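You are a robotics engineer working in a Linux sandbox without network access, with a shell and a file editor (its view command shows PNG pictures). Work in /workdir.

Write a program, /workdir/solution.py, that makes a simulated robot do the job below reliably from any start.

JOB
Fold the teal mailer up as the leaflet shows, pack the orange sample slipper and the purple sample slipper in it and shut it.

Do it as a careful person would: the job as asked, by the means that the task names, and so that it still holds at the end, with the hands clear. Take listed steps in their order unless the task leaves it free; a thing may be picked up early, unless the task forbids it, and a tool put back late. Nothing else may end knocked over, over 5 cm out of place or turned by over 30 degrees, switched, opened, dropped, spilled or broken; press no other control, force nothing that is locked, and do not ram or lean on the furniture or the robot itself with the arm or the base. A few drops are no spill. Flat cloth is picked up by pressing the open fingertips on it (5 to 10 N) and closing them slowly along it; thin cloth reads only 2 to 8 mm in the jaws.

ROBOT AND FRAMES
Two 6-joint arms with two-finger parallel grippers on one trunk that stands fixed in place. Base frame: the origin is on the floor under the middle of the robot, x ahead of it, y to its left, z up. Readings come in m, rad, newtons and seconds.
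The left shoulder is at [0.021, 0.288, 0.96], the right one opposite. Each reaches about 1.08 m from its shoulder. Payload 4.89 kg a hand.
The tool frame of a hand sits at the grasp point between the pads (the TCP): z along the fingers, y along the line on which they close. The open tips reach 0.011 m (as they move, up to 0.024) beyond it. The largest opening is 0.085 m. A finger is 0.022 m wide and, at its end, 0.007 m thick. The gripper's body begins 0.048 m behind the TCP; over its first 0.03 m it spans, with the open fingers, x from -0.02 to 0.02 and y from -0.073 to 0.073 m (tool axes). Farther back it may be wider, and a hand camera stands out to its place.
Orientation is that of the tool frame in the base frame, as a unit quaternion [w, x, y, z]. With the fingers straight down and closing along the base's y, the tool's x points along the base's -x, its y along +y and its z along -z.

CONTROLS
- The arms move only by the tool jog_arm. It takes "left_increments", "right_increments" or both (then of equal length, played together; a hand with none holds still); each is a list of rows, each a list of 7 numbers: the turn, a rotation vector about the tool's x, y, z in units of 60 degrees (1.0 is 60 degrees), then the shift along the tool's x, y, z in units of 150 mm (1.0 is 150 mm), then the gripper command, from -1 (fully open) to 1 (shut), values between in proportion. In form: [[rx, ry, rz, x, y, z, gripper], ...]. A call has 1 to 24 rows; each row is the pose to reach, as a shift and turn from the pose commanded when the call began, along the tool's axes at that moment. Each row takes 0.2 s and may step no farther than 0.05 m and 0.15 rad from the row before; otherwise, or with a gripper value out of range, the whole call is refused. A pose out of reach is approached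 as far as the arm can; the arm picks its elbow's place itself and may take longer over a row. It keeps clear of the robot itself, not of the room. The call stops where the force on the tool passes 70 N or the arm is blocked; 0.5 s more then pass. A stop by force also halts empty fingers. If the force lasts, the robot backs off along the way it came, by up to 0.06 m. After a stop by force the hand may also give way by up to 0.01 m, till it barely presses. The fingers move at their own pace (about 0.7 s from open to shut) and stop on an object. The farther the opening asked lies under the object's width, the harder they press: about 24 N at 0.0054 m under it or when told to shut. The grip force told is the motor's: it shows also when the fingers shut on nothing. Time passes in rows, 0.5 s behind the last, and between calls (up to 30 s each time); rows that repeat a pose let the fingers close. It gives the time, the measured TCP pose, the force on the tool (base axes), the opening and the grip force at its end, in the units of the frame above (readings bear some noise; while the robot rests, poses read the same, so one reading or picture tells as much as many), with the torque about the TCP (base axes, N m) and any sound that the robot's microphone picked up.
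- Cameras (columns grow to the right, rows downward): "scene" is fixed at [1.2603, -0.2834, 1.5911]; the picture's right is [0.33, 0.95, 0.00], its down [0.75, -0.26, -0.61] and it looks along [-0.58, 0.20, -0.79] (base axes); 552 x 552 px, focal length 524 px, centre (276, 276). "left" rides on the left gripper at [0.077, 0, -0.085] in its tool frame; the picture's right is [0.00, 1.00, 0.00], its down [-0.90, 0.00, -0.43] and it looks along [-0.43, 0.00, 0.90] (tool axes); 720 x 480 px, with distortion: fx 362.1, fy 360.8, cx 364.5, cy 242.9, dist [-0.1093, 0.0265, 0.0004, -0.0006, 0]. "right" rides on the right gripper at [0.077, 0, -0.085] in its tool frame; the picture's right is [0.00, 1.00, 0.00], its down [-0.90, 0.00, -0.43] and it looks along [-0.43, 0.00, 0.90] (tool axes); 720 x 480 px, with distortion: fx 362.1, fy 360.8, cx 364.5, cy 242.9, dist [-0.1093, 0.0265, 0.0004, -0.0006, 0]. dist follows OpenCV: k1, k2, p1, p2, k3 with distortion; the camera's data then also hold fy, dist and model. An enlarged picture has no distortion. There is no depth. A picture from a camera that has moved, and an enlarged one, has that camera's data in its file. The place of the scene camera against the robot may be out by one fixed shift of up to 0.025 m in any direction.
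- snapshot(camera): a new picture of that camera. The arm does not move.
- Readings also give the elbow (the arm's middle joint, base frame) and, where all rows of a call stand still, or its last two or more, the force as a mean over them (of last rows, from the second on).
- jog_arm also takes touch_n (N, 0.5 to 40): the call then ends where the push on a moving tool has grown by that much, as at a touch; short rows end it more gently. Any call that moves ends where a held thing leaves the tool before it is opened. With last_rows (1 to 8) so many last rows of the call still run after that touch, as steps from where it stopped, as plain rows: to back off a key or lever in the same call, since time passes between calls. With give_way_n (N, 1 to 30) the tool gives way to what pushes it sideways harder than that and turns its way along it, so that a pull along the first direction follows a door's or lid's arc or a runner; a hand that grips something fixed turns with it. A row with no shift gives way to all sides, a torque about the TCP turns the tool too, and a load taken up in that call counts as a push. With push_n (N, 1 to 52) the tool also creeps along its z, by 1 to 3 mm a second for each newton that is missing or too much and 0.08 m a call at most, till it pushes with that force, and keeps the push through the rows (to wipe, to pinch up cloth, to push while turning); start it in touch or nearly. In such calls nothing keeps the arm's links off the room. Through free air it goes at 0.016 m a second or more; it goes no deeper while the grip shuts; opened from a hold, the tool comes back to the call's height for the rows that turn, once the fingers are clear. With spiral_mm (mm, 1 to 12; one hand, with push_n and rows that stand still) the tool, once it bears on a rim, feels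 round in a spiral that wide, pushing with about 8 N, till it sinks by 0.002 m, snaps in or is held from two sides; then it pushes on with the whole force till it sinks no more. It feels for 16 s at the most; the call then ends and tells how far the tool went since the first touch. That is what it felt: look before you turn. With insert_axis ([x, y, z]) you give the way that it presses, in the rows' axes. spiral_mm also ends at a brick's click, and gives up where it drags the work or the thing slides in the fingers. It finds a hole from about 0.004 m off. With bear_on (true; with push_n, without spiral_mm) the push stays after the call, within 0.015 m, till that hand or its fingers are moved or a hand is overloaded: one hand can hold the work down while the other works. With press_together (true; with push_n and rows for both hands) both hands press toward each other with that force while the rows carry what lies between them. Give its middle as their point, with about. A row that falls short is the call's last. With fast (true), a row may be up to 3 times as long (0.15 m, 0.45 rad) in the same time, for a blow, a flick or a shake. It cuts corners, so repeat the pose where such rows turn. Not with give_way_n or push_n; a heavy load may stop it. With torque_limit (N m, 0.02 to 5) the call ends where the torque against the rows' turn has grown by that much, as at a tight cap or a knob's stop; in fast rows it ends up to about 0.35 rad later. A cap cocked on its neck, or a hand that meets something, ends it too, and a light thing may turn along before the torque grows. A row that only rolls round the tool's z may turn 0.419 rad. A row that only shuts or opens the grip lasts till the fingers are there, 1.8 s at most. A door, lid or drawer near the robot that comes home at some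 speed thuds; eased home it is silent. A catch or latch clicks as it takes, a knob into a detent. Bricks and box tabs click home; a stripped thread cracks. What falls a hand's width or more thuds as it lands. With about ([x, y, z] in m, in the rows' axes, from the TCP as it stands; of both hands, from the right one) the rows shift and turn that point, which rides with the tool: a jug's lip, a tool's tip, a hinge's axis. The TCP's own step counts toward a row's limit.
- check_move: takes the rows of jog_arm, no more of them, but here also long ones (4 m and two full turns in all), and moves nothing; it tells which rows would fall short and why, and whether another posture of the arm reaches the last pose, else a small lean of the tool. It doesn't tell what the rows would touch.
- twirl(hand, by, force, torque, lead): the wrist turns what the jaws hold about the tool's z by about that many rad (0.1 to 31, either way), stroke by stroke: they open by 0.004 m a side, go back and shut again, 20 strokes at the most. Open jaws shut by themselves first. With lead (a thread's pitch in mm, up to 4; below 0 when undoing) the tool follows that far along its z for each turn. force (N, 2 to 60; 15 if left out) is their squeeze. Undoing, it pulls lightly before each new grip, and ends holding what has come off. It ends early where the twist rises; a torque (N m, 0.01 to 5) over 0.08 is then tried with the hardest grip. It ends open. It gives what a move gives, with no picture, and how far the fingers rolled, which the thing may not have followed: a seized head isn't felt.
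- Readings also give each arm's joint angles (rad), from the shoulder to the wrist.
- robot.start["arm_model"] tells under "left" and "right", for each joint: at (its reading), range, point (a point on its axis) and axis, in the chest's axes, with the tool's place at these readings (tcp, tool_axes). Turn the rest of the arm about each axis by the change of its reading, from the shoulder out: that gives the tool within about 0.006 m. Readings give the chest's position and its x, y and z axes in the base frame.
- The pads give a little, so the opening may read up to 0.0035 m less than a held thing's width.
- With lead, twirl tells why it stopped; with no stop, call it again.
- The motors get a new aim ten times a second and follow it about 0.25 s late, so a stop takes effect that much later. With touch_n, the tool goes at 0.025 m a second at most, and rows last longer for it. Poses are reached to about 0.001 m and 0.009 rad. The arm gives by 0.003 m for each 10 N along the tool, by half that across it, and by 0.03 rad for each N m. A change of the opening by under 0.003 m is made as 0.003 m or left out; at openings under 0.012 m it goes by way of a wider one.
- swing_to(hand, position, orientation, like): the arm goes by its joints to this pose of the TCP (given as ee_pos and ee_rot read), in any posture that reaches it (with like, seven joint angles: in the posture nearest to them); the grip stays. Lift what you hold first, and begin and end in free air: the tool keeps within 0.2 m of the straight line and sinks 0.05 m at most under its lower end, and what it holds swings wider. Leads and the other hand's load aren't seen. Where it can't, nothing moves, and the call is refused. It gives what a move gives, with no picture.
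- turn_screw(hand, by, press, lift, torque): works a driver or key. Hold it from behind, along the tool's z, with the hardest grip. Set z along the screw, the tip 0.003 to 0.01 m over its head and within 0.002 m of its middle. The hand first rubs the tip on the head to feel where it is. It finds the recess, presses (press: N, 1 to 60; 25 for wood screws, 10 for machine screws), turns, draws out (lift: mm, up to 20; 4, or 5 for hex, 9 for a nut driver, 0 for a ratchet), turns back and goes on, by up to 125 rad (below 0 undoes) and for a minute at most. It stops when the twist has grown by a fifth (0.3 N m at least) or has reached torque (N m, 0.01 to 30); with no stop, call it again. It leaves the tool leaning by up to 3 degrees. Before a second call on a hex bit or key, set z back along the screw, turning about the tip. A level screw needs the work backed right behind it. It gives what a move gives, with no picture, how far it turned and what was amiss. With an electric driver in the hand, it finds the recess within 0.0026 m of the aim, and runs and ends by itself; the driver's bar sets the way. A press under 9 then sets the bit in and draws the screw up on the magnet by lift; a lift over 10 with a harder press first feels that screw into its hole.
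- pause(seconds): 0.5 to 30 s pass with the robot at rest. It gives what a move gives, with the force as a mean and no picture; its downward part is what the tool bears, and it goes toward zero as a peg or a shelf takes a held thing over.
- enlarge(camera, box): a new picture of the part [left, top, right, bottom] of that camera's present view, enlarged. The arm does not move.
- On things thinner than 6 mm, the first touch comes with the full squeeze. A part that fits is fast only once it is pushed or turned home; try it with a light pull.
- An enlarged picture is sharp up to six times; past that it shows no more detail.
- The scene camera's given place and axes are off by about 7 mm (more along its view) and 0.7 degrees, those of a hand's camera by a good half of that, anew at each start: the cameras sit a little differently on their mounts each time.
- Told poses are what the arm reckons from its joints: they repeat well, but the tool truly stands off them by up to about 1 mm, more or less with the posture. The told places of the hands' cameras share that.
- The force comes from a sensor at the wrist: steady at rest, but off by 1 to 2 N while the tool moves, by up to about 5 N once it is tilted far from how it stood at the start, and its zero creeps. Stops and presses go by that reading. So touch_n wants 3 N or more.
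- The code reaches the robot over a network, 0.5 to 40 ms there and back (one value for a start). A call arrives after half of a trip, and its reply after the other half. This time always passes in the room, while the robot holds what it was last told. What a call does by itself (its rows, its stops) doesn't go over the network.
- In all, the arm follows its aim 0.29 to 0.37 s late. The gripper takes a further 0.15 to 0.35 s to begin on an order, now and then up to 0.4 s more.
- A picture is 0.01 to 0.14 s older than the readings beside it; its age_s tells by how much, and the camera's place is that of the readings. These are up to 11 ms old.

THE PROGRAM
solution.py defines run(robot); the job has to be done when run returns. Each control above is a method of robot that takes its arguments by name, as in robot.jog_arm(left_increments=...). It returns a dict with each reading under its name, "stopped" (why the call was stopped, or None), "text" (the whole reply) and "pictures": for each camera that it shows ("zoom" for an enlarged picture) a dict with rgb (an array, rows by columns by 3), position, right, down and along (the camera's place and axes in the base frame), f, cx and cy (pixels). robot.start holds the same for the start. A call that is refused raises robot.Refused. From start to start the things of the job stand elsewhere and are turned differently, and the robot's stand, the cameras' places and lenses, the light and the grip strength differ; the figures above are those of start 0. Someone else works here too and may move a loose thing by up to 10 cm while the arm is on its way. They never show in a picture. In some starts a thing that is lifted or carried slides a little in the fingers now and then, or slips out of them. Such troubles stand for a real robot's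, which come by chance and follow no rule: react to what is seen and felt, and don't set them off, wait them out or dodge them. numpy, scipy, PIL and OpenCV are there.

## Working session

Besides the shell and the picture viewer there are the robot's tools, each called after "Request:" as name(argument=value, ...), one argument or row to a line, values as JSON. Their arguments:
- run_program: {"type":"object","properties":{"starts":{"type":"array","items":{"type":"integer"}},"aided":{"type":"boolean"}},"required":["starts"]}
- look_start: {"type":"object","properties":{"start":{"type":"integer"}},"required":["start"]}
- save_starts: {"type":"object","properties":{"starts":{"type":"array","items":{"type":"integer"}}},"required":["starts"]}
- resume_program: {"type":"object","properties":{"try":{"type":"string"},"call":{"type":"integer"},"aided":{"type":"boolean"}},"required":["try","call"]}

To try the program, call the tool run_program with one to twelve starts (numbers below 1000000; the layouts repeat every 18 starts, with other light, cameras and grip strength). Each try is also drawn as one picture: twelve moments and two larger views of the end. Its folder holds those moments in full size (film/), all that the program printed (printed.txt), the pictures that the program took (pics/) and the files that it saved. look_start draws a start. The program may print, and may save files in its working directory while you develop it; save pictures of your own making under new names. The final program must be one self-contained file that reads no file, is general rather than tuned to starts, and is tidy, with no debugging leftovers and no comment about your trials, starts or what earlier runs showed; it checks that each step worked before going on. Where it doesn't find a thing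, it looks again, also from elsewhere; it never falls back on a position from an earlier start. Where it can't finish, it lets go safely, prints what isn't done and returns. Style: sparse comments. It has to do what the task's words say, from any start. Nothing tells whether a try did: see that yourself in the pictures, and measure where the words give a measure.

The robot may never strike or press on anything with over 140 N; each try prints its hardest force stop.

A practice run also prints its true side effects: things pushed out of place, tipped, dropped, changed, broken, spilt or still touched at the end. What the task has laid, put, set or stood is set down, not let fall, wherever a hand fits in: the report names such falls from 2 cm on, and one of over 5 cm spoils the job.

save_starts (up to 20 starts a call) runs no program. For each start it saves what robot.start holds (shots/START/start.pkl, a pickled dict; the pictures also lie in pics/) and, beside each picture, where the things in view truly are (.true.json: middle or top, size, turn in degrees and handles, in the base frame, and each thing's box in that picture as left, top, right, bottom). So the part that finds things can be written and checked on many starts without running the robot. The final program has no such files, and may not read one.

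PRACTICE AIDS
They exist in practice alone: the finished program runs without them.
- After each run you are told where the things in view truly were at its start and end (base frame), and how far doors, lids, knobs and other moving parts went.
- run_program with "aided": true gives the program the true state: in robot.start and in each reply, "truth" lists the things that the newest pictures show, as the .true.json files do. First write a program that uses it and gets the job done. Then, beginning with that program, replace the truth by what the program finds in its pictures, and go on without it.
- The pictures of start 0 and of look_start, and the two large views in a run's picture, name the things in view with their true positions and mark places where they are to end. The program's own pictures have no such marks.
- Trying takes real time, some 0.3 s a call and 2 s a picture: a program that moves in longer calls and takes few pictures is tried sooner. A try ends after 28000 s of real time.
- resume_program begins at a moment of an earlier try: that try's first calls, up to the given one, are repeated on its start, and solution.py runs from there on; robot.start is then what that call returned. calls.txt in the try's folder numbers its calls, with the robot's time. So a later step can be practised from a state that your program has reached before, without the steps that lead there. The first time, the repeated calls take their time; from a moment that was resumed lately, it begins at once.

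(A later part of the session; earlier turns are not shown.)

```bash
cd /workdir && cat src/c_paths.py src/j_job.py src/h_plan.py
```

```text
from b_motion import *


# The hands' paths, in the mailer's frame, for its right side; the left side's are their mirror images.
def mirrored(path, sx):
    path = np.array(path, float)
    if sx < 0:
        path[..., [0, 3]] *= -1
        path[..., 5] = 180 - path[..., 5]
    return path


def tip_radius(p, way):
    """How far the shut fingertips stand out from their middle in this direction."""
    R = tool_axes(p)
    return 11 * abs(way @ R[:, 0]) + 4.5 * abs(way @ R[:, 1])


def against(point, way, p):
    """The pose p, moved so that its fingertips touch a face at this point from the side that way points to."""
    return moved(p, point + way * tip_radius(p, way) - p[:3])


class Edge:
    """A flap's free edge, where the fingers can take it along by friction. It may be slanted to the crease."""

    def __init__(self, panel, crease, out, reach, side, width, slant=0):
        self.panel, self.pivot, self.reach, self.side, self.width = panel, np.r_[crease, 0.0], reach, side, width
        self.out, self.normal = heading(out), heading(out + slant)
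        self.hand_over = np.degrees(np.array([0, 7.5, 9]) / reach)

    def state(self, folds):
        """The edge's angle over the table and its distance, seen from the crease."""
        middle = self.pivot + UP * CARD / 2
        d = apply(panel_frames(folds)[self.panel], middle + self.out * self.reach) - middle
        return bearing([d @ self.out, d[2]]), np.hypot(d @ self.out, d[2])

    def finger(self, angle, reach=None):
        """One finger picks the edge off the table. The hand then tips and turns until the other one laps it."""
        reach, span, facing = self.reach if reach is None else reach, self.width + 7, bearing(self.normal)
        lap, gap = (np.interp(angle, self.hand_over, values) for values in ((-0.7, 6.5, 6.5), (2, 2, -0.7)))
        tilt, turned = np.degrees(np.arcsin([lap / span, gap / span]))
        p = pose(self.pivot + reach * (self.out * cos(angle) + UP * sin(angle)), facing - self.side * turned,
                 tilt, facing + self.side * 90, self.width)
        return moved(p, tool_axes(p) @ [11, self.side * span / 2, 0] - UP * lap
                     + self.normal * (CARD / 2 * sin(angle) + max(gap, 0)))

    def path(self, top):
        return np.array([self.finger(0, self.reach + 9)] + [self.finger(a) for a in (0, 10, top / 2, top)])


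def front_edge(sx):
    return Edge("front", (sx * 18.5, -HALF_Y), 270, WALL, sx, 30)


def back_edge(sx):
    return Edge(HANDS[sx > 0] + " wing", (sx * 128, HALF_Y), 90, 243.1 - HALF_Y, -sx, 16, -sx * 19)


def side_edge(sx):
    return Edge(HANDS[sx > 0] + " inner", (sx * HALF_X, -15), 90 - 90 * sx, SIDE + STRIP + INNER, -sx, 24)


LID_END = Edge("tuck", (0, HALF_Y), 90, 254.4, 0, 0)


def sweep_path(crease, out, reaches, laps, angles, leans, camera=None):
    """Pushes a flap over from behind, with the fingers lapping its free edge."""
    o, path = heading(out), []
    for a, lean, reach, lap in np.broadcast(angles, leans, reaches, laps):
        along, behind = o * cos(a) + UP * sin(a), o * sin(a) - UP * cos(a)
        touch = reach * along - lap * (o * sin(lean) + UP * cos(lean) if a < 90 - lean else along)
        tip = np.r_[crease, CARD / 2] + CARD / 2 * behind + touch + 11 * (o * cos(lean) - UP * sin(lean))
        path.append(pose(tip, out if camera is None else camera, lean, out))


def front_path(angles):
    return sweep_path((30, -HALF_Y), 270, WALL, np.interp(angles, [10, 25], [6, 13]), angles,
                      np.interp(angles, [65, 125], [14, 10]))


def back_path(angles):
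    """Pushes the lid up by its end, then slides down it to fold the back wall itself."""
    return sweep_path((15, HALF_Y), 90, np.interp(angles, [60, 90, 110, 135], [LID_END.reach, 244, 244, 70]), 20,
                      angles, np.interp(angles, [60, 110], [0, 15]))


def upright_path():
    return sweep_path((50, HALF_Y), 90, LID_END.reach, 20, np.linspace(59.5, 89.5, 7), 0, 270)


def ear_path(sy):
    """Swings an ear in and on flat against its wall. Behind the lid the hand leans round the wing."""
    stance = np.array([(-68, 20, 25, 335), (-51, 20, 25, 335), (-17, 26, 10, 340), (0, 31, 0, 335),
                       (34, 30, -19, 330), (68, 20, -20, 330), (119, 6, -15, 310), (172, 5, -25, 310)]
                      if sy > 0 else [(-68, 5, -3, 270), (0, 7, -3, 270), (90, 10, -6, 270), (172, 5, 8, 270)])
    path = []
    for e in np.linspace(-68, 172, 20):
        along, behind = heading(-sy * e), heading(sy * (90 - e))
        point = [EAR_X, sy * HALF_Y, 23] + along * np.interp(e, [0, 60], [50, 45]) + behind * CARD / 2
        hand = [np.interp(e, stance[:, 0], column) for column in stance.T[1:]]
        path.append(against(point, behind, np.r_[0, 0, 0, hand, 0]))


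def roll_path(curled=False):
    """One open hand raises the side wall and rolls it over; the outer finger keeps the wall upright."""
    def inner_finger(x, z, width=56, lean=0):
        return pose([x + width / 2 * cos(lean), 0, z - width / 2 * sin(lean)], 270, lean, 0, width)

    def arc(*stops):
        return [inner_finger(100 - 48 * cos(a) + 6 * sin(a), 70 + 48 * sin(a), *hand) for a, *hand in stops]

    if curled:
        path = [inner_finger(105, 77, 85, 35), inner_finger(48, 102, 85, 35)]
    else:
        path = [inner_finger(HALF_X + 12 + 134 * cos(a), 134 * sin(a) - 18.5) for a in np.arange(25, 91, 8.0)]
        path += arc((75, 62, 6), (60, 70, 14), (45, 78, 24), (33, 78, 33))
    path += arc((24, 59, 35), (12, 57, 28), (0, 56, 20))
    path += [inner_finger(*p) for p in ((50, 60, 56, 12), (52, 46, 54, 4), (56, 32, 50), (61, 15, 45))]


def wing_path():
    """Swings a wing in and on flat against the lid, pushing near the lid's crease so that the lid hardly gives."""
    stance = np.array([(-25, 5, 15, 260, 0), (0, 10, 20, 260, 0), (20, 15, 15, 255, 9), (40, 20, 10, 245, 8),
                       (70, 30, 0, 235, 3), (100, 33, -14, 235, 0), (130, 28, -20, 255, -5), (155, 20, -18, 260, -8),
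                       (174, 15, -20, 260, -13)])
    path = []
    for w in np.linspace(-25, 174, 20):
        *hand, lid = [np.interp(w, stance[:, 0], column) for column in stance.T[1:]]
        T = panel_frames({"back": 90, "lid": lid, "right wing": w})["right wing"]
        path.append(against(apply(T, [WING_X + 33, LID_Y + 37, 0]), -T[:3, 2], np.r_[0, 0, 0, hand, 0]))


def tuck_path(lid):
    """Buckles the tuck flap forward by pressing on its edge, then pushes it on by its face."""
    path = []
    for lid, tuck, squeeze in ((lid, 0, -8), (lid, 0, 3), (lid + 5, 5, 4), (6, 12, 5), (8, 25, 4), (10, 45, 2),
                               (12, 65, 1), (14, 77, 0), (20, 86, 0), (27, 95, 0), (33, 104, 0), (38, 110, 0)):
        T = panel_frames({"back": 90, "lid": lid, "tuck": tuck})["tuck"]
        p = pose([0, 0, 0], 270)
        path.append(moved(p, apply(T, [0, 322, 0]) + [0, 3, -squeeze] if lid + tuck < 90 else
                          apply(T, [0, 308, 0]) - [0, 11, 0]))


def shutting_path(camera):
    """With one finger on the lid and one on the tuck flap, leads the flap in behind the front wall."""
    path, width, lean = [], 42, 30
    for lid, tuck in ((12, 45), (18, 55), (24, 68), (30, 82), (40, 96), (50, 108), (58, 114), (64, 114), (68, 113),
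                      (72, 110)):
        T = panel_frames({"back": 90, "lid": lid, "tuck": tuck})["tuck"]
        reach = min(width * cos(lid - lean) / sin(tuck) - 1.5, 40)
        front = apply(T, [0, TUCK_Y + reach, 0])
        path.append(pose(front + width / 2 * np.array([0, cos(lean), sin(lean)]), camera, lean, 270, width))
    for lid, width, lean in ((73, 60, 22), (76, 75, 10), (82, 80, 0), (90, 80, 0)):
        rear = apply(panel_frames({"back": 90, "lid": lid})["lid"], [0, TUCK_Y - 33, 0])
        path.append(pose(rear - width / 2 * np.array([0, cos(lean), sin(lean)]), camera, lean, 270, width))


WALL_TOP = pose([-35, -HALF_Y, 67.7], 270, 20, 180)
BACKSTOP = pose([-8, 75.2, 35], 180, 42, 115)
LID_TOP = pose([0, -55, 68], 270)


@functools.cache
def slipper_grips(cramped):
    """Ways to take a slipper, in its own frame with x towards the toe, and how much speaks against each.
    Only a grip along the strap fits into the mailer. One across the sole turns the slipper square by itself."""
    grips, straps = [], [(17, 8, 64, 0)] + [(15, 0, 60, 8), (17, -11, 58, 16)] * cramped
    for lean, camera in itertools.product((-56, -48, *range(-40, 41, 5), 48, 56), (0, 180)):
        for z, pitch, width, cost in straps:
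            grips.append([31, 0, z + 9 * abs(sin(lean)), pitch, lean, camera + 90, width, cost + abs(lean) / 10])
        sole = np.r_[0, 0, 3 + 11 * abs(sin(lean)), lean, 0, camera, 82]
        for (x, cost), twist in itertools.product(((-20, 4), (-42, 5), (25, 6)), (0, -18, 18)):
            if lean % 10 != 5:
                grips.append([*carried(placed(x, 0, 0, twist), sole), cost + abs(lean) / 10 + abs(twist) / 4])
    return np.array(grips)[:, :7], np.array(grips)[:, 7]
from i_pack import *


FOLDS = ([(task, (h,)) for task in ("ears", "side", "wing") for h in HANDS]
         + [(task, HANDS) for task in ("lift back", "back", "stand", "shut")])
FRONT_UP = {"front": 90, "left front ear": -45, "right front ear": -45}


def swept(places, folds):
    """Balls that cover the mailer's edges in these places."""
    points = np.vstack([apply(B, card_outline(folds)) for B in places])
    return np.c_[points, np.full(len(points), 10)]


class Job(Packing):
    """Takes the leaflet's steps one by one, and looks after each move whether it has done what it should."""

    def __init__(self, robot):
        super().__init__(robot)
        self.todo, self.place, self.first_place, self.space = FOLDS, None, None, None

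    def attempt(self, what, action):
        try:
            action()
            return True
        except (Trouble, self.robot.Refused) as trouble:
            print(f"{what}: {trouble}")
            self.come_free()
            return False

    def step(self, what, done, action, tries=5):
        for _ in range(tries):
            if done():
                return True
            self.attempt(what, action)
            if not any(self.attempt("looking", self.look) for _ in range(3)):
                return False
        return done()

    def come_free(self):
        """Loosens both hands from what they touch and draws them back a little."""
        for h in self.highest_first():
            if self.aim[h][2] < self.world.table + 280:
                with contextlib.suppress(Trouble, self.robot.Refused):
                    if self.width(h) > 1.5:
                        self.shift(h, width=min(self.width(h) + 22, 85), rest=3, loose=True)
                    self.go(h, backed(np.r_[self.measured(h)[:3] + UP * 4, self.aim[h][3:]], 25), step=10, loose=True)
                    self.adopt(h)

    def far_slippers(self):
        return [name for name, T in self.world.slippers.items() if length(T[:2, 3]) > 780]

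    def clear_away(self, balls, names=SLIPPERS, gap=-5):
        """Sets aside a slipper that lies among these balls, and tells whether there was one."""
        for name in names:
            room = slipper_gap(self.world.slippers[name], balls[:, :3]) - balls[:, 3]
            if room.min() < gap and not self.world.packed(name):
                self.set_aside(name, np.vstack([balls, self.space]))
                return True
        return False

    def lay_out(self):
        """Decides where the front wall is folded and where all the rest."""
        self.place = self.working_place(FOLDS, self.far_slippers())
        self.first_place, (_, _, stops) = self.front_place(self.place, self.far_slippers())
        self.space = np.vstack([swept(between(self.world.box, self.first_place, 6), {}), swept(stops, FRONT_UP),
                                self.working_space(self.first_place, [("front", ("right",))]),
                                self.working_space(self.place, FOLDS)])

    def begin(self):
        """Makes room, slides the blank within reach or folds its front wall, whichever is next."""
        if self.place is None or apart(self.first_place, self.world.box) > 25:
            self.lay_out()
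        if self.clear_away(self.space, sorted(set(SLIPPERS) - set(self.far_slippers())), 0):
            return
        if apart(self.first_place, self.world.box) > 25:
            self.drag(*self.way_to_drag(self.first_place), self.first_place)
        elif not self.clear_away(self.working_space(self.world.box, [("front", ("right",))])):
            self.fold_front("right")

    def take_to(self, place):
        h, grip, stops = self.way_to_carry(self.world.box, place, SLIPPERS)[1]
        if not self.clear_away(swept(stops, self.world.folds), gap=-12):
            self.carry(h, grip, stops)

    def fold(self, task, hands, action):
        """Makes one fold, or first moves the mailer or a slipper if it cannot be made as they lie."""
        self.todo = [entry for entry in self.todo if entry != (task, hands)]
        self.space = np.vstack([self.working_space(self.world.box, self.todo + [(task, hands)]),
                                swept([self.world.box], self.world.folds)])
        ease, h = max((min(self.ease_of(task, h, [self.world.box])[0], 25), h) for h in hands)
        place = self.working_place([(task, hands)] * 6 + self.todo, SLIPPERS) if ease < 0 else self.world.box
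        if apart(place, self.world.box) > 15:
            self.take_to(place)
        elif not self.clear_away(self.working_space(place, [(task, (h,))])):
            action(h)

    def fold_side(self, h):
        folds = self.world.folds
        if min(folds["front"], folds["back"]) < 86 and folds[OTHER[h] + " wall"] < 10:
            self.attempt("standing the walls upright", lambda: self.stand_walls(h))
        super().fold_side(h)

    def pack_next(self):
        self.pack(next(name for name in SLIPPERS if not self.stowed(name)))

    def steps(self):
        world = self.world

        def folding(what, creases, angle, task, hands, action):
            return what, lambda: min(world.folds[name] for name in creases) > angle, lambda: self.fold(task, hands, action)

        yield "feeling for the table", lambda: self.calibration is None, self.feel_table
        yield "folding the front wall", lambda: world.folds["front"] > 84, self.begin, 11
        yield "turning the mailer", lambda: apart(self.place, world.box) < 25, lambda: self.take_to(self.place)
        yield ("lifting the back wall", lambda: LID_END.state(world.folds)[0] > 22,
               lambda: self.fold("lift back", HANDS, self.lift_back))
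        yield folding("folding the back wall", ["back"], 85, "back", HANDS, self.fold_back)
        for h in HANDS:
            yield folding(f"folding the {h} ears", [h + " front ear", h + " back ear"], 78, "ears", (h,), self.fold_ears)
        yield folding("standing the walls upright", ["front", "back"], 85, "stand", HANDS, self.stand_walls)
        for h in HANDS:
            yield folding(f"folding the {h} side", [h + " wall", h + " strip", h + " inner"], 80, "side", (h,), self.fold_side)
        yield "packing the slippers", lambda: all(map(self.stowed, SLIPPERS)), self.pack_next, 16
        for h in HANDS:
            yield folding(f"folding the {h} wing", [h + " wing"], 83, "wing", (h,), self.fold_wing)
        yield folding("shutting the lid", ["lid"], 85, "shut", HANDS, self.shut_lid)

    def work(self):
        """Does the job and gives the steps that are left undone."""
        steps = list(self.steps())
        if any(self.attempt("finding the things", lambda: self.survey(lookout)) for lookout in LOOKOUTS):
            while steps and self.step(*steps[0]):
                steps.pop(0)
        return [what for what, *_ in steps]


def run(robot):
    undone = Job(robot).work()
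    print("Not done: " + ", ".join(undone) if undone else "The mailer is folded, packed and shut.")
from g_steps import *


BULGES = sorted(grid(*[(-1, -0.5, 0, 0.5, 1)] * 2).reshape(-1, 2), key=length)


def between(A, B, count=14, bulge=(0, 0), pace=1.0, long_turn=False):
    """Places on the way from A to B, with the way bent by the bulge and the turn made early or late."""
    turned = wrap(yaw_of(B) - yaw_of(A))
    turned -= 360 * np.sign(turned) * long_turn
    return [placed(*(A[:3, 3] + (B - A)[:3, 3] * s + np.r_[bulge, 0] * sin(180 * s)), yaw_of(A) + turned * s ** pace)
            for s in np.linspace(0, 1, count)]


def tasks():
    """For each fold: poses of the working hand, taken to be the right one, and a pose of the holding hand."""
    middle = pose([-20, -10, 5], 225, 15, 180)
    aside = pose([-152, -15, 8], 225, 25, 180)
    return {
        "front": (np.vstack([front_edge(1).path(55)[::2], front_path([12, 60, 170])]), pose([0, 28, 5], 135, 22, 90)),
        "lift back": (back_edge(1).path(85)[::2], moved(middle, [50, 0, 0])),
        "back": (back_path([32, 70, 110, 170]), aside),
        "ears": (np.vstack([ear_path(1)[[0, 3, 5, 8, 12, 19]], ear_path(-1)[::6]]), middle),
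        "stand": (upright_path()[::6], aside),
        "side": (side_work()[::4], middle),
        "wing": (wing_path()[::6], WALL_TOP),
        "shut": (np.vstack([tuck_path(0)[::11], shutting_path(0)[[0, 2, 4, 9, 13]]]), BACKSTOP),
    }


class Planning(Folding):
    """Chooses where on the table the work is done, and by which hand."""

    TASKS = tasks()

    def ease_of(self, task, h, places):
        eases, balls = [], []
        for hand, path in zip((h, OTHER[h]), self.TASKS[task]):
            poses = np.vstack([carried(B, mirrored(path, SIGN[h])) for B in places])
            eases.append(self.ease(hand, poses, SLIPPERS).reshape(len(places), -1).min(1))
            balls.append(self.arms[hand].solve(poses)[2].reshape(len(places), -1, 4))
        gaps = [gap_between(*pair) + {"shut": -5, "wing": 12}.get(task, 45) for pair in zip(*balls)]
        return np.minimum.reduce(eases + [gaps, self.world.support(poses[:, :3]) - 25])

    def lie_of(self, places, folds, avoid=()):
        """How much room the mailer has in each of these places, and how well its base lies on the table."""
        outline, base = card_outline(folds), np.c_[PANELS["base"][3], np.zeros(4)]
        points = np.array([apply(B, outline) for B in places])
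        others = [name for name in SLIPPERS if name not in avoid]
        room = np.minimum(self.world.room_distance(points) - 15, self.world.slipper_distance(points, others))
        return room.min(1), self.world.support(np.array([apply(B, base) for B in places])).min(1)

    def discomfort(self, places, todo, start):
        """Adds up how far each of these folds, made by the better of its hands, falls short of easy."""
        total = np.array(start, float)
        for task, hands in todo:
            k = np.flatnonzero(total < total.min() + 120)
            ease = np.max([self.ease_of(task, h, [places[i] for i in k]) for h in hands], 0)
            total[np.setdiff1d(np.arange(len(total)), k)] = np.inf
            total[k] += (22 - ease).clip(0) ** 2 / 25
        return total

    def working_place(self, todo, avoid):
        folds = {**self.world.folds, "front": 90}
        places = [placed(*apply(self.world.corner, [u, v, 0])[:2], self.world.table, yaw)
                  for u in range(150, 421, 25) for v in range(120, 421, 25) for yaw in range(-130, -59, 10)]
        room, support = self.lie_of(places, folds, avoid)
        places = [B for B, r, s in zip(places, room, support) if r > 15 and s > 15]
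        if not places:
            raise Trouble("there is no free place on the table to work in")
        awkward = [length(B[:2, 3] - [520, 0]) / 25 + abs(wrap(yaw_of(B) + 90 - bearing(B[:2, 3]) / 2)) / 4 for B in places]
        return places[np.argmin(self.discomfort(places, todo, awkward))]

    def way_to_carry(self, start, goal, avoid):
        """The hand, its grip on the front wall and the places through which it takes the mailer."""
        folds, best = {**self.world.folds, "front": 90}, (-np.inf,)
        ends = [np.minimum(found.min(), cap) for found, cap in zip(self.lie_of([start, goal], folds, avoid), (12, 0))]
        for stops in (between(start, goal, 14, 100 * bulge, pace) for bulge in BULGES for pace in (1, 0.7, 1.5)):
            lie = min(found.min() - end for found, end in zip(self.lie_of(stops, folds, avoid), ends))
            if lie > best[0]:
                for h in HANDS:
                    for grip in (pose([0, -HALF_Y, 36], camera) for camera in (0, 180)):
                        ease = self.ease(h, [carried(B, grip) for B in stops], SLIPPERS).min() - 10
                        best = max(best, (min(lie, ease), ease, h, grip, stops), key=lambda found: found[:2])
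            if best[0] > -1:
                break
        return best[0], best[2:]

    def front_place(self, goal, avoid):
        """Where the blank has to be slid for the front wall's fold, and the way on from there."""
        box, shifts = self.world.box, grid(np.arange(-330, 61, 30), np.arange(-300, 391, 30), [0]).reshape(-1, 3)
        places = [frame(shift) @ box for shift in shifts]
        room, support = self.lie_of(places, self.world.folds, avoid)
        least = min(self.lie_of([box], self.world.folds, avoid)[0][0], 12) - 1
        places = [B for B, r, s in zip(places, room, support) if r > least and s > -15]
        score = np.minimum(self.ease_of("front", "right", places), 20) - [length((B - box)[:3, 3]) / 30 for B in places]
        best = (-np.inf,)
        for i in np.argsort(-score)[:15]:
            if score[i] <= best[0]:
                break
            sliding = self.lie_of(between(box, places[i], 8), self.world.folds, avoid)[0].min() - least
            carrying, way = self.way_to_carry(places[i], goal, avoid)
            best = max(best, (score[i] + min(sliding, carrying + 1, 0), places[i], way), key=lambda found: found[0])
        return best[1:]

    def way_to_drag(self, goal):
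        fingers = [(h, pose([0, 58, CARD], camera)) for h in HANDS for camera in range(0, 360, 90)]
        return max(fingers, key=lambda f: self.ease(f[0], [carried(B, f[1]) for B in between(self.world.box, goal, 5)]).min())

    def working_space(self, place, todo):
        """Balls that cover the hands at work on a mailer in this place."""
        balls = [self.arms[hand].solve(carried(place, mirrored(path, SIGN[h])))[2].reshape(-1, 4)
                 for task, hands in todo for h in hands for hand, path in zip((h, OTHER[h]), self.TASKS[task])]
        return np.vstack(balls)

    def free_places(self, name, balls):
        """Places for a slipper that keep clear of these balls, of the other things and of the table's edges."""
        world, places, room = self.world, [], []
        rim = grid(np.linspace(-1, 1, 5), (-1, 1), [0]).reshape(-1, 3) * [*SLIPPER_HALF, 0]
        balls = balls[balls[:, 2] - balls[:, 3] < world.table + 80]
        for u, v, yaw in grid(np.arange(50, 720, 30), np.arange(50, 720, 30), np.arange(0, 180, 45)).reshape(-1, 3):
            T = world.corner @ placed(u, v, world.table - world.corner[2, 3], yaw)
            places.append(T)
            room.append((slipper_gap(T, balls[:, :3]) - balls[:, 3]).min() - 10)
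        points = np.array([apply(T, rim) for T in places])
        room = np.minimum.reduce([room, world.support(points).min(1) - 5, world.room_distance(points).min(1) - 25,
                                  world.slipper_distance(points, (name,)).min(1) - 30]).clip(None, 15)
        return [T for T, r in zip(places, room) if r >= room.max() - 3]
```

```bash
cd /workdir && cat src/f_sight.py; cat dev/s_redrop.py; cat dev/redrop.json; cat dev/r.sh
```

```text
from e_fit import *


LOOKOUTS = ((400, 230), (560, 300), (330, 170))
PAD_GIVE = 0.5


class Sight(Motion):
    """Keeps the world up to date from pictures."""

    def __init__(self, robot):
        super().__init__(robot)
        self.cameras = {name: Camera(picture, *((3, 0.3) if name in HANDS else (12, 0.6)))
                        for name, picture in robot.start["pictures"].items()}
        self.scene = self.calibration = self.last_seen = None

    def eye_at(self, place, camera, lean):
        """The open hand with its camera at this place, leaning to the camera's side."""
        p = pose([0, 0, 0], camera, lean, camera, 85)
        return moved(p, place - tool_axes(p) @ [77, 0, -85 - finger_length(85)])

    def vantage(self, h):
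        """Where a hand rests while it is not needed: out of the way and with the mailer in view."""
        target = apply(self.world.box, [0, 20, 60])
        away = bearing(self.arms[h].base - target)
        poses = np.array([
            self.eye_at(target + far * (heading(a) * cos(rise) + UP * sin(rise)), a, 78 - rise)
            for rises in ((50, 58, 66), (74, 82)) for far in (470, 420) for rise in rises
            for a in away + SIGN[h] * np.array([15, 0, 30, -15, 45])])
        return poses[np.argmax(np.minimum(self.ease(h, poses), 20))]

    def withdraw(self, h):
        goal = self.vantage(h)
        if length(goal[:3] - self.aim[h][:3]) > 20 or abs(wrap(goal[5] - self.aim[h][5])) > 10:
            self.give_room(h, goal)
            self.travel(h, goal)

    def give_room(self, h, path):
        """Takes the other hand, which must be idle, further off if it is in this one's way."""
        g, balls = OTHER[h], self.arms[h].solve(path)[2]
        if gap_between(self.arms[g].solve(self.aim[g])[2], balls) > 25:
            return
        poses = np.array([pose([x, -SIGN[g] * y, self.world.table + z], 180, width=85)
                          for z in (340, 460) for y in (330, 430, 540) for x in (400, 300)])
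        room = np.minimum(self.ease(g, poses) * 3, [gap_between(b, balls) for b in self.arms[g].solve(poses)[2]])
        self.travel(g, poses[np.argmax(np.minimum(room, 50))])

    def highest_first(self):
        return sorted(HANDS, key=lambda h: -self.aim[h][2])

    def withdraw_both(self):
        for h in self.highest_first():
            self.withdraw(h)

    def view(self, camera, around=None):
        """A new picture; with points given, one enlarged round them."""
        if around is None:
            picture = self.call("snapshot", camera=camera)["pictures"][camera]
        else:
            pixels, size = self.scene.project(around), np.array(self.scene.layers["teal"].shape[::-1])
            half = np.clip(np.ptp(pixels, axis=0).max() / 2 + 25, 80, size.min() / 2)
            middle = np.clip((pixels.min(0) + pixels.max(0)) / 2, half, size - half)
            box = np.r_[middle - half, middle + half].astype(int).tolist()
            picture = self.call("enlarge", camera=camera, box=box)["pictures"]["zoom"]
        balls = np.vstack([self.arms[h].solve(self.measured(h))[2][0] for h in HANDS])
        mount = frame(np.array(picture["position"]) * 1000, self.tool(camera)[:3, :3] if camera in HANDS else np.eye(3))
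        return View(picture, self.cameras[camera], mount, balls)

    def masked(self, views):
        return [view.without([leaflet_face(self.world.leaflet)]) for view in views]

    def views(self, around=None):
        """A picture from each camera, as the hands stand now."""
        if around is None:
            around = apply(self.world.box, card_outline(self.world.folds))
        return self.masked([self.view(h) for h in HANDS] + [self.view("scene", around)])

    def overview(self, x, y):
        """Raises both hands well over the things on the table and takes a picture with each camera."""
        high = self.arms["left"].base[2] + 220
        goals = {h: pose([x, -SIGN[h] * y, high], 180, 8, 180, 85) for h in self.highest_first()}
        if self.world.corner is None:
            self.play({h: [np.r_[self.aim[h][:2], high, self.aim[h][3:]], goals[h]] for h in HANDS}, rest=1)
        else:
            for h, goal in goals.items():
                self.give_room(h, goal)
                self.travel(h, goal)
        self.scene = self.view("scene")
        return [self.scene] + [self.view(h) for h in HANDS]

    def round_trip(self):
        """Pictures of the mailer from all sides, with each wrist turned a different way every time."""
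        target, views = apply(self.world.box, [0, 70, 0]), []
        for h in HANDS:
            away = bearing(self.arms[h].base - target)
            for turned in (-80, 80):
                poses = np.array([self.eye_at(target + UP * 470 + heading(away) * back + heading(a) * 110, a, 0)
                                  for back in range(40, 401, 60) for a in away + turned * np.array([1, 0.7])])
                room = self.ease(h, poses)
                if room.max() > 15:
                    goal = poses[np.argmax(room > 15)]
                    self.give_room(h, goal)
                    self.travel(h, goal)
                    views.append(self.view(h))
            self.withdraw(h)
        return self.masked(views) + self.views()

    def survey(self, lookout):
        """Finds the things, and learns from the flat blank how the cameras sit."""
        world, wide = self.world, self.overview(*lookout)
        box, match = max((find_blank(wide, level) for level in range(620, 861, 20)), key=lambda found: found[1])
        leaflet, likeness = find_leaflet(wide, box)
        if match < 0.6 or likeness < 0.25:
            raise Trouble("the mailer and the leaflet do not show")
        world.box, world.leaflet, world.corner = box, leaflet, find_table(wide, leaflet)
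        fit = MailerFit(self.masked(wide) + self.round_trip(), box, world.folds)
        if not fit.refine((30, 20, 12, 8, 5, 3, 3), 1e-3, 30, self.cameras.values()).sound:
            raise Trouble("the pictures of the mailer do not agree")
        world.box, world.leaflet = fit.box, find_leaflet(wide, fit.box)[0]
        world.corner = find_table(wide, world.leaflet)
        self.find_slippers(fit.views)
        self.calibration, self.last_seen = fit, (fit.box, fit.folds)

    def feel_table(self):
        """Touches the flat blank lightly. The table's height, found that way, completes the calibration."""
        spots = [(h, carried(self.world.box, pose([0, y, CARD + 12], camera)))
                 for y in (58, 170) for h in HANDS for camera in range(0, 360, 90)]
        h, p = max(spots, key=lambda spot: min(self.ease(*spot)[0], 100))
        self.give_room(h, p)
        self.travel(h, p)
        self.confirm()
        if not self.shift(h, -UP * 24, step=3, touch_n=5):
            raise Trouble("the table is not where it was seen")
        self.shift(h, -UP * 4, rest=1)
        fit, self.calibration = self.calibration, None
        rise = frame(UP * (self.measured(h)[2] - CARD + PAD_GIVE - self.world.table))
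        fit.box, self.world.box = rise @ fit.box, rise @ self.world.box
        self.last_seen = self.world.box, fit.folds
        self.go(h, p)
        fit.refine((5, 3, 3), 1e-3, 1e-3, self.cameras.values())

    def find_slipper(self, name, views):
        """Where a slipper is: where it was if that place is hidden, and None if it is plainly gone from there."""
        world, overlap, found = self.world, 0, self.world.slippers.get(name)
        if found is not None:
            fit = SlipperFit(views, name, apply(found, UP * 18), world)
            overlap, found = fit.settle(found) if fit.shown(found) else (0.7, found)
        lying, aloft = slipper_spots(views, name, world.table)
        for spots, method, lead in (([p for p in lying if world.support(p) > -30], SlipperFit.upright, 0),
                                    ([p for p in aloft if world.over_base(p, 200)], SlipperFit.tumbled, 0.06)):
            if overlap < 0.82 and spots:
                match = max((method(SlipperFit(views, name, spot, world)) for spot in spots), key=lambda m: m[0])
                if match[0] > max(overlap + lead, 0.65):
                    overlap, found = match
        return found if overlap > 0.52 else None

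    def find_slippers(self, views):
        found = {name: self.find_slipper(name, views) for name in SLIPPERS}
        self.world.slippers = {name: T for name, T in found.items() if T is not None}
        return len(self.world.slippers) == len(SLIPPERS)

    def look(self):
        """Finds the mailer, its folds and the slippers anew, from more places if need be."""
        world, sound = self.world, True
        guesses = [(world.box, dict(world.folds)), self.last_seen]
        for _ in range(3):
            self.withdraw_both()
            views, thorough = self.views() if sound else self.round_trip(), not sound
            fit = track_mailer(views, guesses)
            sound, shifted, guesses[0] = fit.sound, apart(fit.box, world.box), (fit.box, guesses[0][1])
            if fit.support > 0.5:
                world.move_box(fit.box)
                world.folds.update(fit.folds)
                self.last_seen = fit.box, fit.folds
                if (sound or thorough) and shifted < 70:
                    break
        else:
            raise Trouble("the mailer cannot be made out")
        if world.folds["lid"] > 45 and len(world.slippers) == len(SLIPPERS) or self.find_slippers(views):
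            return
        if not any(self.find_slippers(self.masked(self.overview(*lookout))) for lookout in LOOKOUTS):
            raise Trouble("a slipper cannot be found")
        self.withdraw_both()

    def confirm(self):
        """Makes sure, from where the hands stand, that the mailer has not been moved since the last look."""
        fit = MailerFit(self.views(), self.world.box, self.world.folds).refine()
        if fit.seen.sum() > 60 and (fit.support < 0.45 or apart(fit.box, self.world.box) > 8):
            raise Trouble("the mailer has been moved")
from resume import *
import json
CFG=json.load(open('/workdir/dev/redrop.json'))
class T(Watched):
    leg=None; drop=None
    def move_slipper(s,name,h,grip,goal,legs):
        s.leg=legs[1] if len(legs[1])>3 and s.drop is not None else None; s.name,s.grip=name,grip
        log('MOVE',name,h,grip,'to',(np.linalg.inv(s.world.box)@goal)[:2,3],len(legs[1]))
        super().move_slipper(name,h,grip,goal,legs)
    def go(s,h,*path,**o):
        if path[0] is not s.leg: return super().go(h,*path,**o)
        R=s.rows({h:path[0]},10,7.5)[h]; L=carried(np.linalg.inv(s.world.box),R); c=L[:,:2]-31*np.c_[cos(L[:,5]-s.grip[5]),sin(L[:,5]-s.grip[5])]
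        k=np.flatnonzero((L[:,2]>95)&(abs(c[:,0])<150)&(c[:,1]>-100)); k=k[round(min(s.drop,1)*(len(k)-1))]; down=max(s.drop-1,0)*100; s.drop=None
        log('DROP',s.name,'at',c[k],down); end=moved(R[k],-UP*down)
        s.play({h:np.vstack([R[k::-3][::-1],end,moved(end,width=54)])},40,8,3,True); raise Trouble('dropped on purpose')
    def report(s,kind):
        if kind=='LOOK':
            for c in SLIPPERS:
                t=s.true_now().get(c+' sample slipper'); Bi=np.linalg.inv(s.world.box)
                if t and c==getattr(s,'name',c):
                    p=apply(Bi,np.array(t['centre'])*1000); m=s.world.slippers.get(c)
                    if length(p)<200: log(f'  TRUE{s.k}',p.round(),round(wrap(t['yaw']+90-yaw_of(s.world.box))),'tilt',t['tilt'],'seen',*([None] if m is None else [apply(Bi@m,UP*20.5).round(),Rotation.from_matrix((Bi@m)[:3,:3]).as_euler('ZYX',True).round()]),'box',s.world.box[:2,3].round())
def run(robot):
    b=resumed(robot,T,*CFG['from']); W=b.world
    try:
        for name,drops in CFG['drops'].items():
            for i,d in enumerate(drops):
                if i:
                    card=apply(W.box,card_outline(W.folds)); goals=[W.box@placed(-x*cos(a),y,3.5,a) for x,y in SLOTS for a in (0,180)]; b.drop=None
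                    if not b.step('out',lambda:not W.over_base(W.slippers[name][:3,3],40),lambda:b.move_slipper(name,*b.move_aside(name,np.c_[card,np.full(len(card),45)],HEIGHTS[0],goals)),2): return log('STUCK')
                b.drop=d; b.retaken.clear(); b.dead_ends.clear()
                log('RESULT',b.step('pack',lambda:b.stowed(name),lambda:b.pack(name),7),len(b.retaken),name in b.dropped)
        if CFG.get('finish'): log('FINISH',all(b.step(*st) for st in list(b.steps())[-4:]))
    except Exception as e: log('FAILED',traceback.format_exc())
{"from":[56,41,21],"drops":{"orange":[1.0,1.25,0.8,0.55,0.35,0.15],"purple":[1.0,1.2,0.7,0.4]},"finish":true}
grep -hE "^(DROP|MOVE |  TRUE|RESULT|TROUBLE|STUCK|FINISH|FAILED|[A-Za-z]*Error)" $(ls -d /workdir/runs/$1_* | tail -1)/log.txt | grep -v "on purpose" | sed -E 's/ +/ /g; s/\. / /g; s/\.\]/]/g; s/\[ /[/g; s/; the c.*//' | cut -c1-140
```

```bash
cd /workdir && bash dev/r.sh 059; cat dev/p.sh; ls runs | tail -20; bash dev/p.sh 059 41 320 430 | head -90
```

```text
MOVE orange left [31 0 20.1 8 -20 270 64 ] to [-16 32] 6
DROP orange at [-16 32] 0.0
 TRUE2 [-3 13 25] -3 tilt 0 seen [-3 13 24] [-3 0 0] box [505 3]
MOVE orange left [31 0 20.1 -11 -20 270 58 ] to [-16 32] 1
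TROUBLE pack Trouble('a move was stopped (stopped in row 2 (left hand): the held thing left the tool
 TRUE4 [3 11 25] -2 tilt 0 seen [2 10 24] [-2 0 0] box [507 -2]
MOVE orange left [31 0 20.1 -11 -20 270 58 ] to [-16 32] 1
TROUBLE pack Trouble('a move was stopped (stopped in row 2 (left hand): the held thing left the tool
 TRUE6 [8 10 25] -2 tilt 0 seen [8 10 24] [-2 0 0] box [508 -7]
MOVE orange left [31 0 20.1 -11 -20 270 58 ] to [-16 32] 1
TROUBLE pack Trouble('a move was stopped (stopped in row 5 (left hand): the force on the tool passed its limit at 70 N (the readings are fro
 TRUE8 [5 8 25] -2 tilt 0 seen [4 8 24] [-2 0 0] box [510 -14]
MOVE orange left [31 0 20.1 -11 -20 270 58 ] to [-16 32] 1
TROUBLE pack Trouble('a move was stopped (stopped in row 2 (left hand): the held thing left the tool
 TRUE10 [11 7 25] -2 tilt 0 seen [11 7 24] [-2 0 0] box [512 -19]
RESULT True 4 True
MOVE orange left [31 0 17.8 -11 -5 270 58 ] to [-10.6 184.1] 1
TROUBLE out Trouble('a move was stopped (stopped in row 2 (left hand): the held thing left the tool
 TRUE12 [7 3 25] 0 tilt 0 seen [8 3 24] [0 0 0] box [516 -34]
MOVE orange left [31 0 18.6 -11 -10 270 58 ] to [-31.8 179.2] 1
TROUBLE out Trouble('a move was stopped (stopped in row 5 (left hand): the force on the tool passed its limit at 70 N (the readings are from
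 TRUE14 [8 2 25] 0 tilt 0 seen [9 2 24] [0 0 0] box [517 -39]
STUCK
#!/bin/bash
/workdir/dev/l.sh $1 $2 $3 $4 'view<|^truth|bite|withdraw|^take[0-9]|come_free|travel' | sed -E 's/ (F|B|Lid|Tk|[lr](fe|be|O|T|I|W))[:=][-0-9/]+//g; s/sample slipper//; s/; the c.*//; s/STOP stopped in row [0-9]+ \(\w+ hand\): (the force on the tool)?/STOP/' | cut -c1-150
057_start31
057_start32
057_start37
057_start43
057_start44
057_start46
057_start47
058_start101
058_start102
058_start103
058_start104
058_start105
058_start106
058_start107
058_start108
058_start109
058_start110
058_start111
058_start112
059_start41
STEP pack at call 321
MOVE orange left [31 0 20.1 8 -20 270 64] to [-16 32] 6
take orange left [31 0 20.1 8 -20 270 64]
#327 take L[-31.6 -158.9 31.2] f[-1.4 0 -0.8] w64
#328 take L[-30.6 -162.1 22] f[-2.6 1.2 4.4] w64
#329 take L[-31.5 -163.1 21] f[-2.8 -0.4 1.4] w36
 MOVED orange  [338 -1 763 -5] -> [338 -3 780 -6] tilt 2
#330 take L[-30.3 -162.5 38.4] f[-1.4 -0.3 -0.8] w36 g14
 MOVED orange  [338 -3 780 -6] -> [443 234 782 76] tilt 2
#331 move_slipper L[-240.5 -96.5 40.3] f[-1.3 -0.3 -0.6] w36 g14
 MOVED orange  [443 234 782 76] -> [626 277 782 171] tilt 2
#332 move_slipper L[-239 114 40.4] f[0.1 0.3 -0.6] w36 g13
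 MOVED orange  [626 277 782 171] -> [642 278 782 179] tilt 2
#333 move_slipper L[-239 135.3 40.1] f[0.3 -0 -1.6] w36 g13
confirm1 sup 0.82/410 apart 3.0 true 1.0
DROP orange at [-16 32] 0.0
 MOVED orange  [642 278 782 179] -> [518 6 764 177]
#337 move_slipper L[15 32.4 104.8] f[0.3 0.7 -0.2] w54
TROUBLE pack Trouble('dropped on purpose') pack move_slipper move_slipper go
 TRUE2 [-3 13 25] -3 seen [-3 13 24] [-3 0 0] box [505 3]
STEP pack at call 343
MOVE orange left [31 0 20.1 -11 -20 270 58] to [-16 32] 1
take orange left [31 0 20.1 -11 -20 270 58]
#348 take L[24.8 7 34.5] f[-0.7 0.1 0.2] w58
#349 take L[26.6 10.4 23.4] f[-0.5 0 1.1] w58
 MOVED orange  [518 6 764 177] -> [517 2 772 179] tilt 6
#350 take L[27 11.4 28] f[-3 -0.8 7.5] w33 | BOX [3.2 0.8 1.5] -0.3
 MOVED orange  [517 2 772 179] -> [518 -4 764 178] tilt 1
#351 take L[27.8 10.6 41.4] f[-0.9 -0.1 -0.2] w32 | BOX [6.2 1.8 1.5] -0.3 STOPthe held thing left the tool
TROUBLE pack Trouble('a move was stopped (stopped in row 2 (left hand): the held thing left the tool
 TRUE4 [3 11 25] -2 seen [2 10 24] [-2 0 0] box [507 -2]
STEP pack at call 357
MOVE orange left [31 0 20.1 -11 -20 270 58] to [-16 32] 1
take orange left [31 0 20.1 -11 -20 270 58]
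#362 take L[30.1 5.6 34.8] f[-0.6 0.3 0.1] w58
#363 take L[33.1 9.4 23.9] f[-0.9 -1.2 2.3] w58
#364 take L[32.4 9.7 27.7] f[-2.9 -0.2 7.2] w34 | BOX [5 1 1.5] -0.2
 MOVED orange  [516 -9 770 -180] -> [518 -15 764 178]
#365 take L[32.9 9.5 40.7] f[-0.5 -0.1 -0.5] w30 | BOX [6 1 1.5] -0.2 STOPthe held thing left the tool
TROUBLE pack Trouble('a move was stopped (stopped in row 2 (left hand): the held thing left the tool
 TRUE6 [8 10 25] -2 seen [8 10 24] [-2 0 0] box [508 -7]
STEP pack at call 371
MOVE orange left [31 0 20.1 -11 -20 270 58] to [-16 32] 1
take orange left [31 0 20.1 -11 -20 270 58]
#376 take L[35.1 5.4 34.1] f[-1.3 0 0.2] w58
#377 take L[37 9.5 23.8] f[-0.7 -0.1 0.2] w58
 MOVED orange  [518 -15 764 178] -> [516 -17 772 179] tilt 6
#378 take L[35 8.6 28.6] f[-2.8 -1.3 5] w33 | BOX [5.8 0.7 1.5] -0.0 STOP passed its limit at 70 N (the readings
TROUBLE pack Trouble('a move was stopped (stopped in row 5 (left hand): the force on the tool passed its limit at 70 N (the readings are from after th
 MOVED orange  [516 -17 772 179] -> [518 -19 764 178]
 TRUE8 [5 8 25] -2 seen [4 8 24] [-2 0 0] box [510 -14]
STEP pack at call 384
MOVE orange left [31 0 20.1 -11 -20 270 58] to [-16 32] 1
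take orange left [31 0 20.1 -11 -20 270 58]
#389 take L[33.8 3 34.3] f[-1 0.2 0] w58
#390 take L[36 7.1 23.7] f[-1.4 0.1 0.4] w58
#391 take L[35.7 8.4 28.5] f[-2.7 0.7 7.9] w34 | BOX [3.9 2.3 1.5] 0.2
 MOVED orange  [518 -23 768 179] -> [519 -30 762 178]
#392 take L[36.2 7.5 40.8] f[-0.2 0.4 -0.9] w32 | BOX [5.9 2.4 1.5] 0.2 STOPthe held thing left the tool
TROUBLE pack Trouble('a move was stopped (stopped in row 2 (left hand): the held thing left the tool
 TRUE10 [11 7 25] -2 seen [11 7 24] [-2 0 0] box [512 -19]
RESULT True 4 True
STEP out at call 398
MOVE orange left [31 0 17.8 -11 -5 270 58] to [-10.6 184.1] 1
take orange left [31 0 17.8 -11 -5 270 58]
#403 take L[38.8 5.4 32.5] f[-1.2 0.5 -0.5] w58
#404 take L[41.2 6.3 21] f[-1.1 -0.1 0.8] w58
 MOVED teal mailer [512 -20 741 -90] -> [517 -28 741 -92]
#405 take L[41 7.8 25.8] f[-1.8 -0.1 5.6] w35 | BOX [9.1 4.7 1.5] -1.7
#406 take L[41.1 6.2 35.9] f[-1 0.2 -0.6] w32 | BOX [16.1 3.8 1.5] -1.7 STOPthe held thing left the tool
TROUBLE out Trouble('a move was stopped (stopped in row 2 (left hand): the held thing left the tool
 TRUE12 [7 3 25] 0 seen [8 3 24] [0 0 0] box [516 -34]
STEP out at call 412
MOVE orange left [31 0 18.6 -11 -10 270 58] to [-31.8 179.2] 1
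take orange left [31 0 18.6 -11 -10 270 58]
#417 take L[34.8 1.4 33.5] f[-0.7 -0 0.5] w58
#418 take L[36.8 3.5 21.9] f[-0.8 -1 3.5] w58
#419 take L[37.4 4.3 27.3] f[-1.5 -0.8 3.3] w32 | BOX [3.5 0.9 1.5] 0.1 STOP passed its limit at 70 N (the readings
TROUBLE out Trouble('a move was stopped (stopped in row 5 (left hand): the force on the tool passed its limit at 70 N (the readings are from after the
 TRUE14 [8 2 25] 0 seen [9 2 24] [0 0 0] box [517 -39]
STUCK
```

```bash
cd /workdir && cat dev/ed.py && cat dev/t15.py && cat dev/resume.py
```

```text
def sub(p,a,b):
    import glob
    p=glob.glob('/workdir/src/'+p+'_*.py')[0] if len(p)==1 else '/workdir/'+p
    s=open(p).read(); assert a in s,(p,a); open(p,'w').write(s.replace(a,b))
def swap(p,a,z,b):
    import glob
    p=glob.glob('/workdir/src/'+p+'_*.py')[0] if len(p)==1 else '/workdir/'+p
    s=open(p).read(); i=s.index(a); j=s.index(z,i+1) if z else len(s); open(p,'w').write(s[:i]+b+s[j:])
# re-takes from odd places, dry
from dry2 import *
D=pickle.load(open('packstate.pkl','rb'))
def at(x,y,z,yaw,pitch=0,roll=0):
    R=Rotation.from_euler('ZYX',[yaw,pitch,roll],True).as_matrix(); return frame([x,y,z]-20.5*R[:,2],R)
CASES=[(-6,-40,23.5,5),(22,-33,23.5,3),(-22,36,23.5,180),(10,17,23.5,-177),(5,38,23.5,0),(0,5,23.5,35),(-72,-31,72,-2,56),(31,-28,54,-177,30),(-31,-28,54,0,30),(40,-28,54,0,-32),(150,-26,52,0,30),(-150,-26,52,0,-30),(-4,-49,32,0,0,-90),(9,-102,21,-10),(0,-130,28,0,0,90)]
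class P(Dry):
    def move_slipper(s,name,h,grip,goal,legs):
        s.moves.append(f'{h[0]}{grip[0]:.0f},{grip[3]:.0f},{grip[4]:.0f}^{np.vstack(legs)[:,2].max()-s.world.table-grip[2]:.0f}'); Job.move_slipper(s,name,h,grip,goal,legs)
for i in [int(a) for a in sys.argv[1:]]:
  o=[]
  for j,c in enumerate(CASES):
    R=FakeRobot(i); R.Refused=KeyError; b=P(R); b.i=i; b.calls=b.t=b.pics=0; b.notes={}; b.moves=[]; t=time.time()
    b.world.__dict__.update(copy.deepcopy(D[i][0])); b.aim=dict(D[i][1]); b.world.slippers['orange']=b.world.box@at(*c); b.dropped.add('orange')
    try:
        for k in range(3):
            if not b.stowed('orange'): b.pack('orange'); b.look()
    except Trouble as e: b.moves.append('X' if 'reached' in str(e) else str(e))
    o.append(f"{j}:"+'+'.join(b.moves)+(f' {time.time()-t:.0f}s' if time.time()-t>4 else '')+str(b.notes or ''))
  print(i,*o,flush=True)
# resume.py RUN START: lists the looks (call numbers); resumed(robot,cls,run,start,k) rebuilds the job there
from aided import *
import glob
def folder(run,start): return sorted(glob.glob(f'/workdir/data/{int(run):03d}_start{start}'))[-1]
class Proxy:
    def __init__(s,robot,start): s._r=robot; s.start=start
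    def __getattr__(s,k): return getattr(s._r,k)
def resumed(robot,cls,run,start,k):
    d=folder(run,start); b=cls(Proxy(robot,pickle.load(open(d+'/start.pkl','rb')))); D=pickle.load(open(f'{d}/{k}.pkl','rb'))
    b.world.__dict__.update(D['after']); b.aim=D['aim']; b.__dict__.update(D['job']); b.n=D['n']; b.reading=D['shots'][-1]['reading']
    for n,c in b.cameras.items(): c.seat=D['seats'][n]
    b.scene=b.view('scene'); return b
if __name__=='__main__':
    d=folder(*sys.argv[1:3]); o=[]
    for k in range(len(glob.glob(d+'/*.pkl'))-1):
        D=pickle.load(open(f'{d}/{k}.pkl','rb')); F=D['after']['folds']
        if D['kind']=='look': o.append(f"{k}@{D['n']}"+'s'*int(F['left inner']>80)+'s'*int(F['right inner']>80)+'w'*int(F['left wing']>80)+'w'*int(F['right wing']>80))
    print(*o)
```

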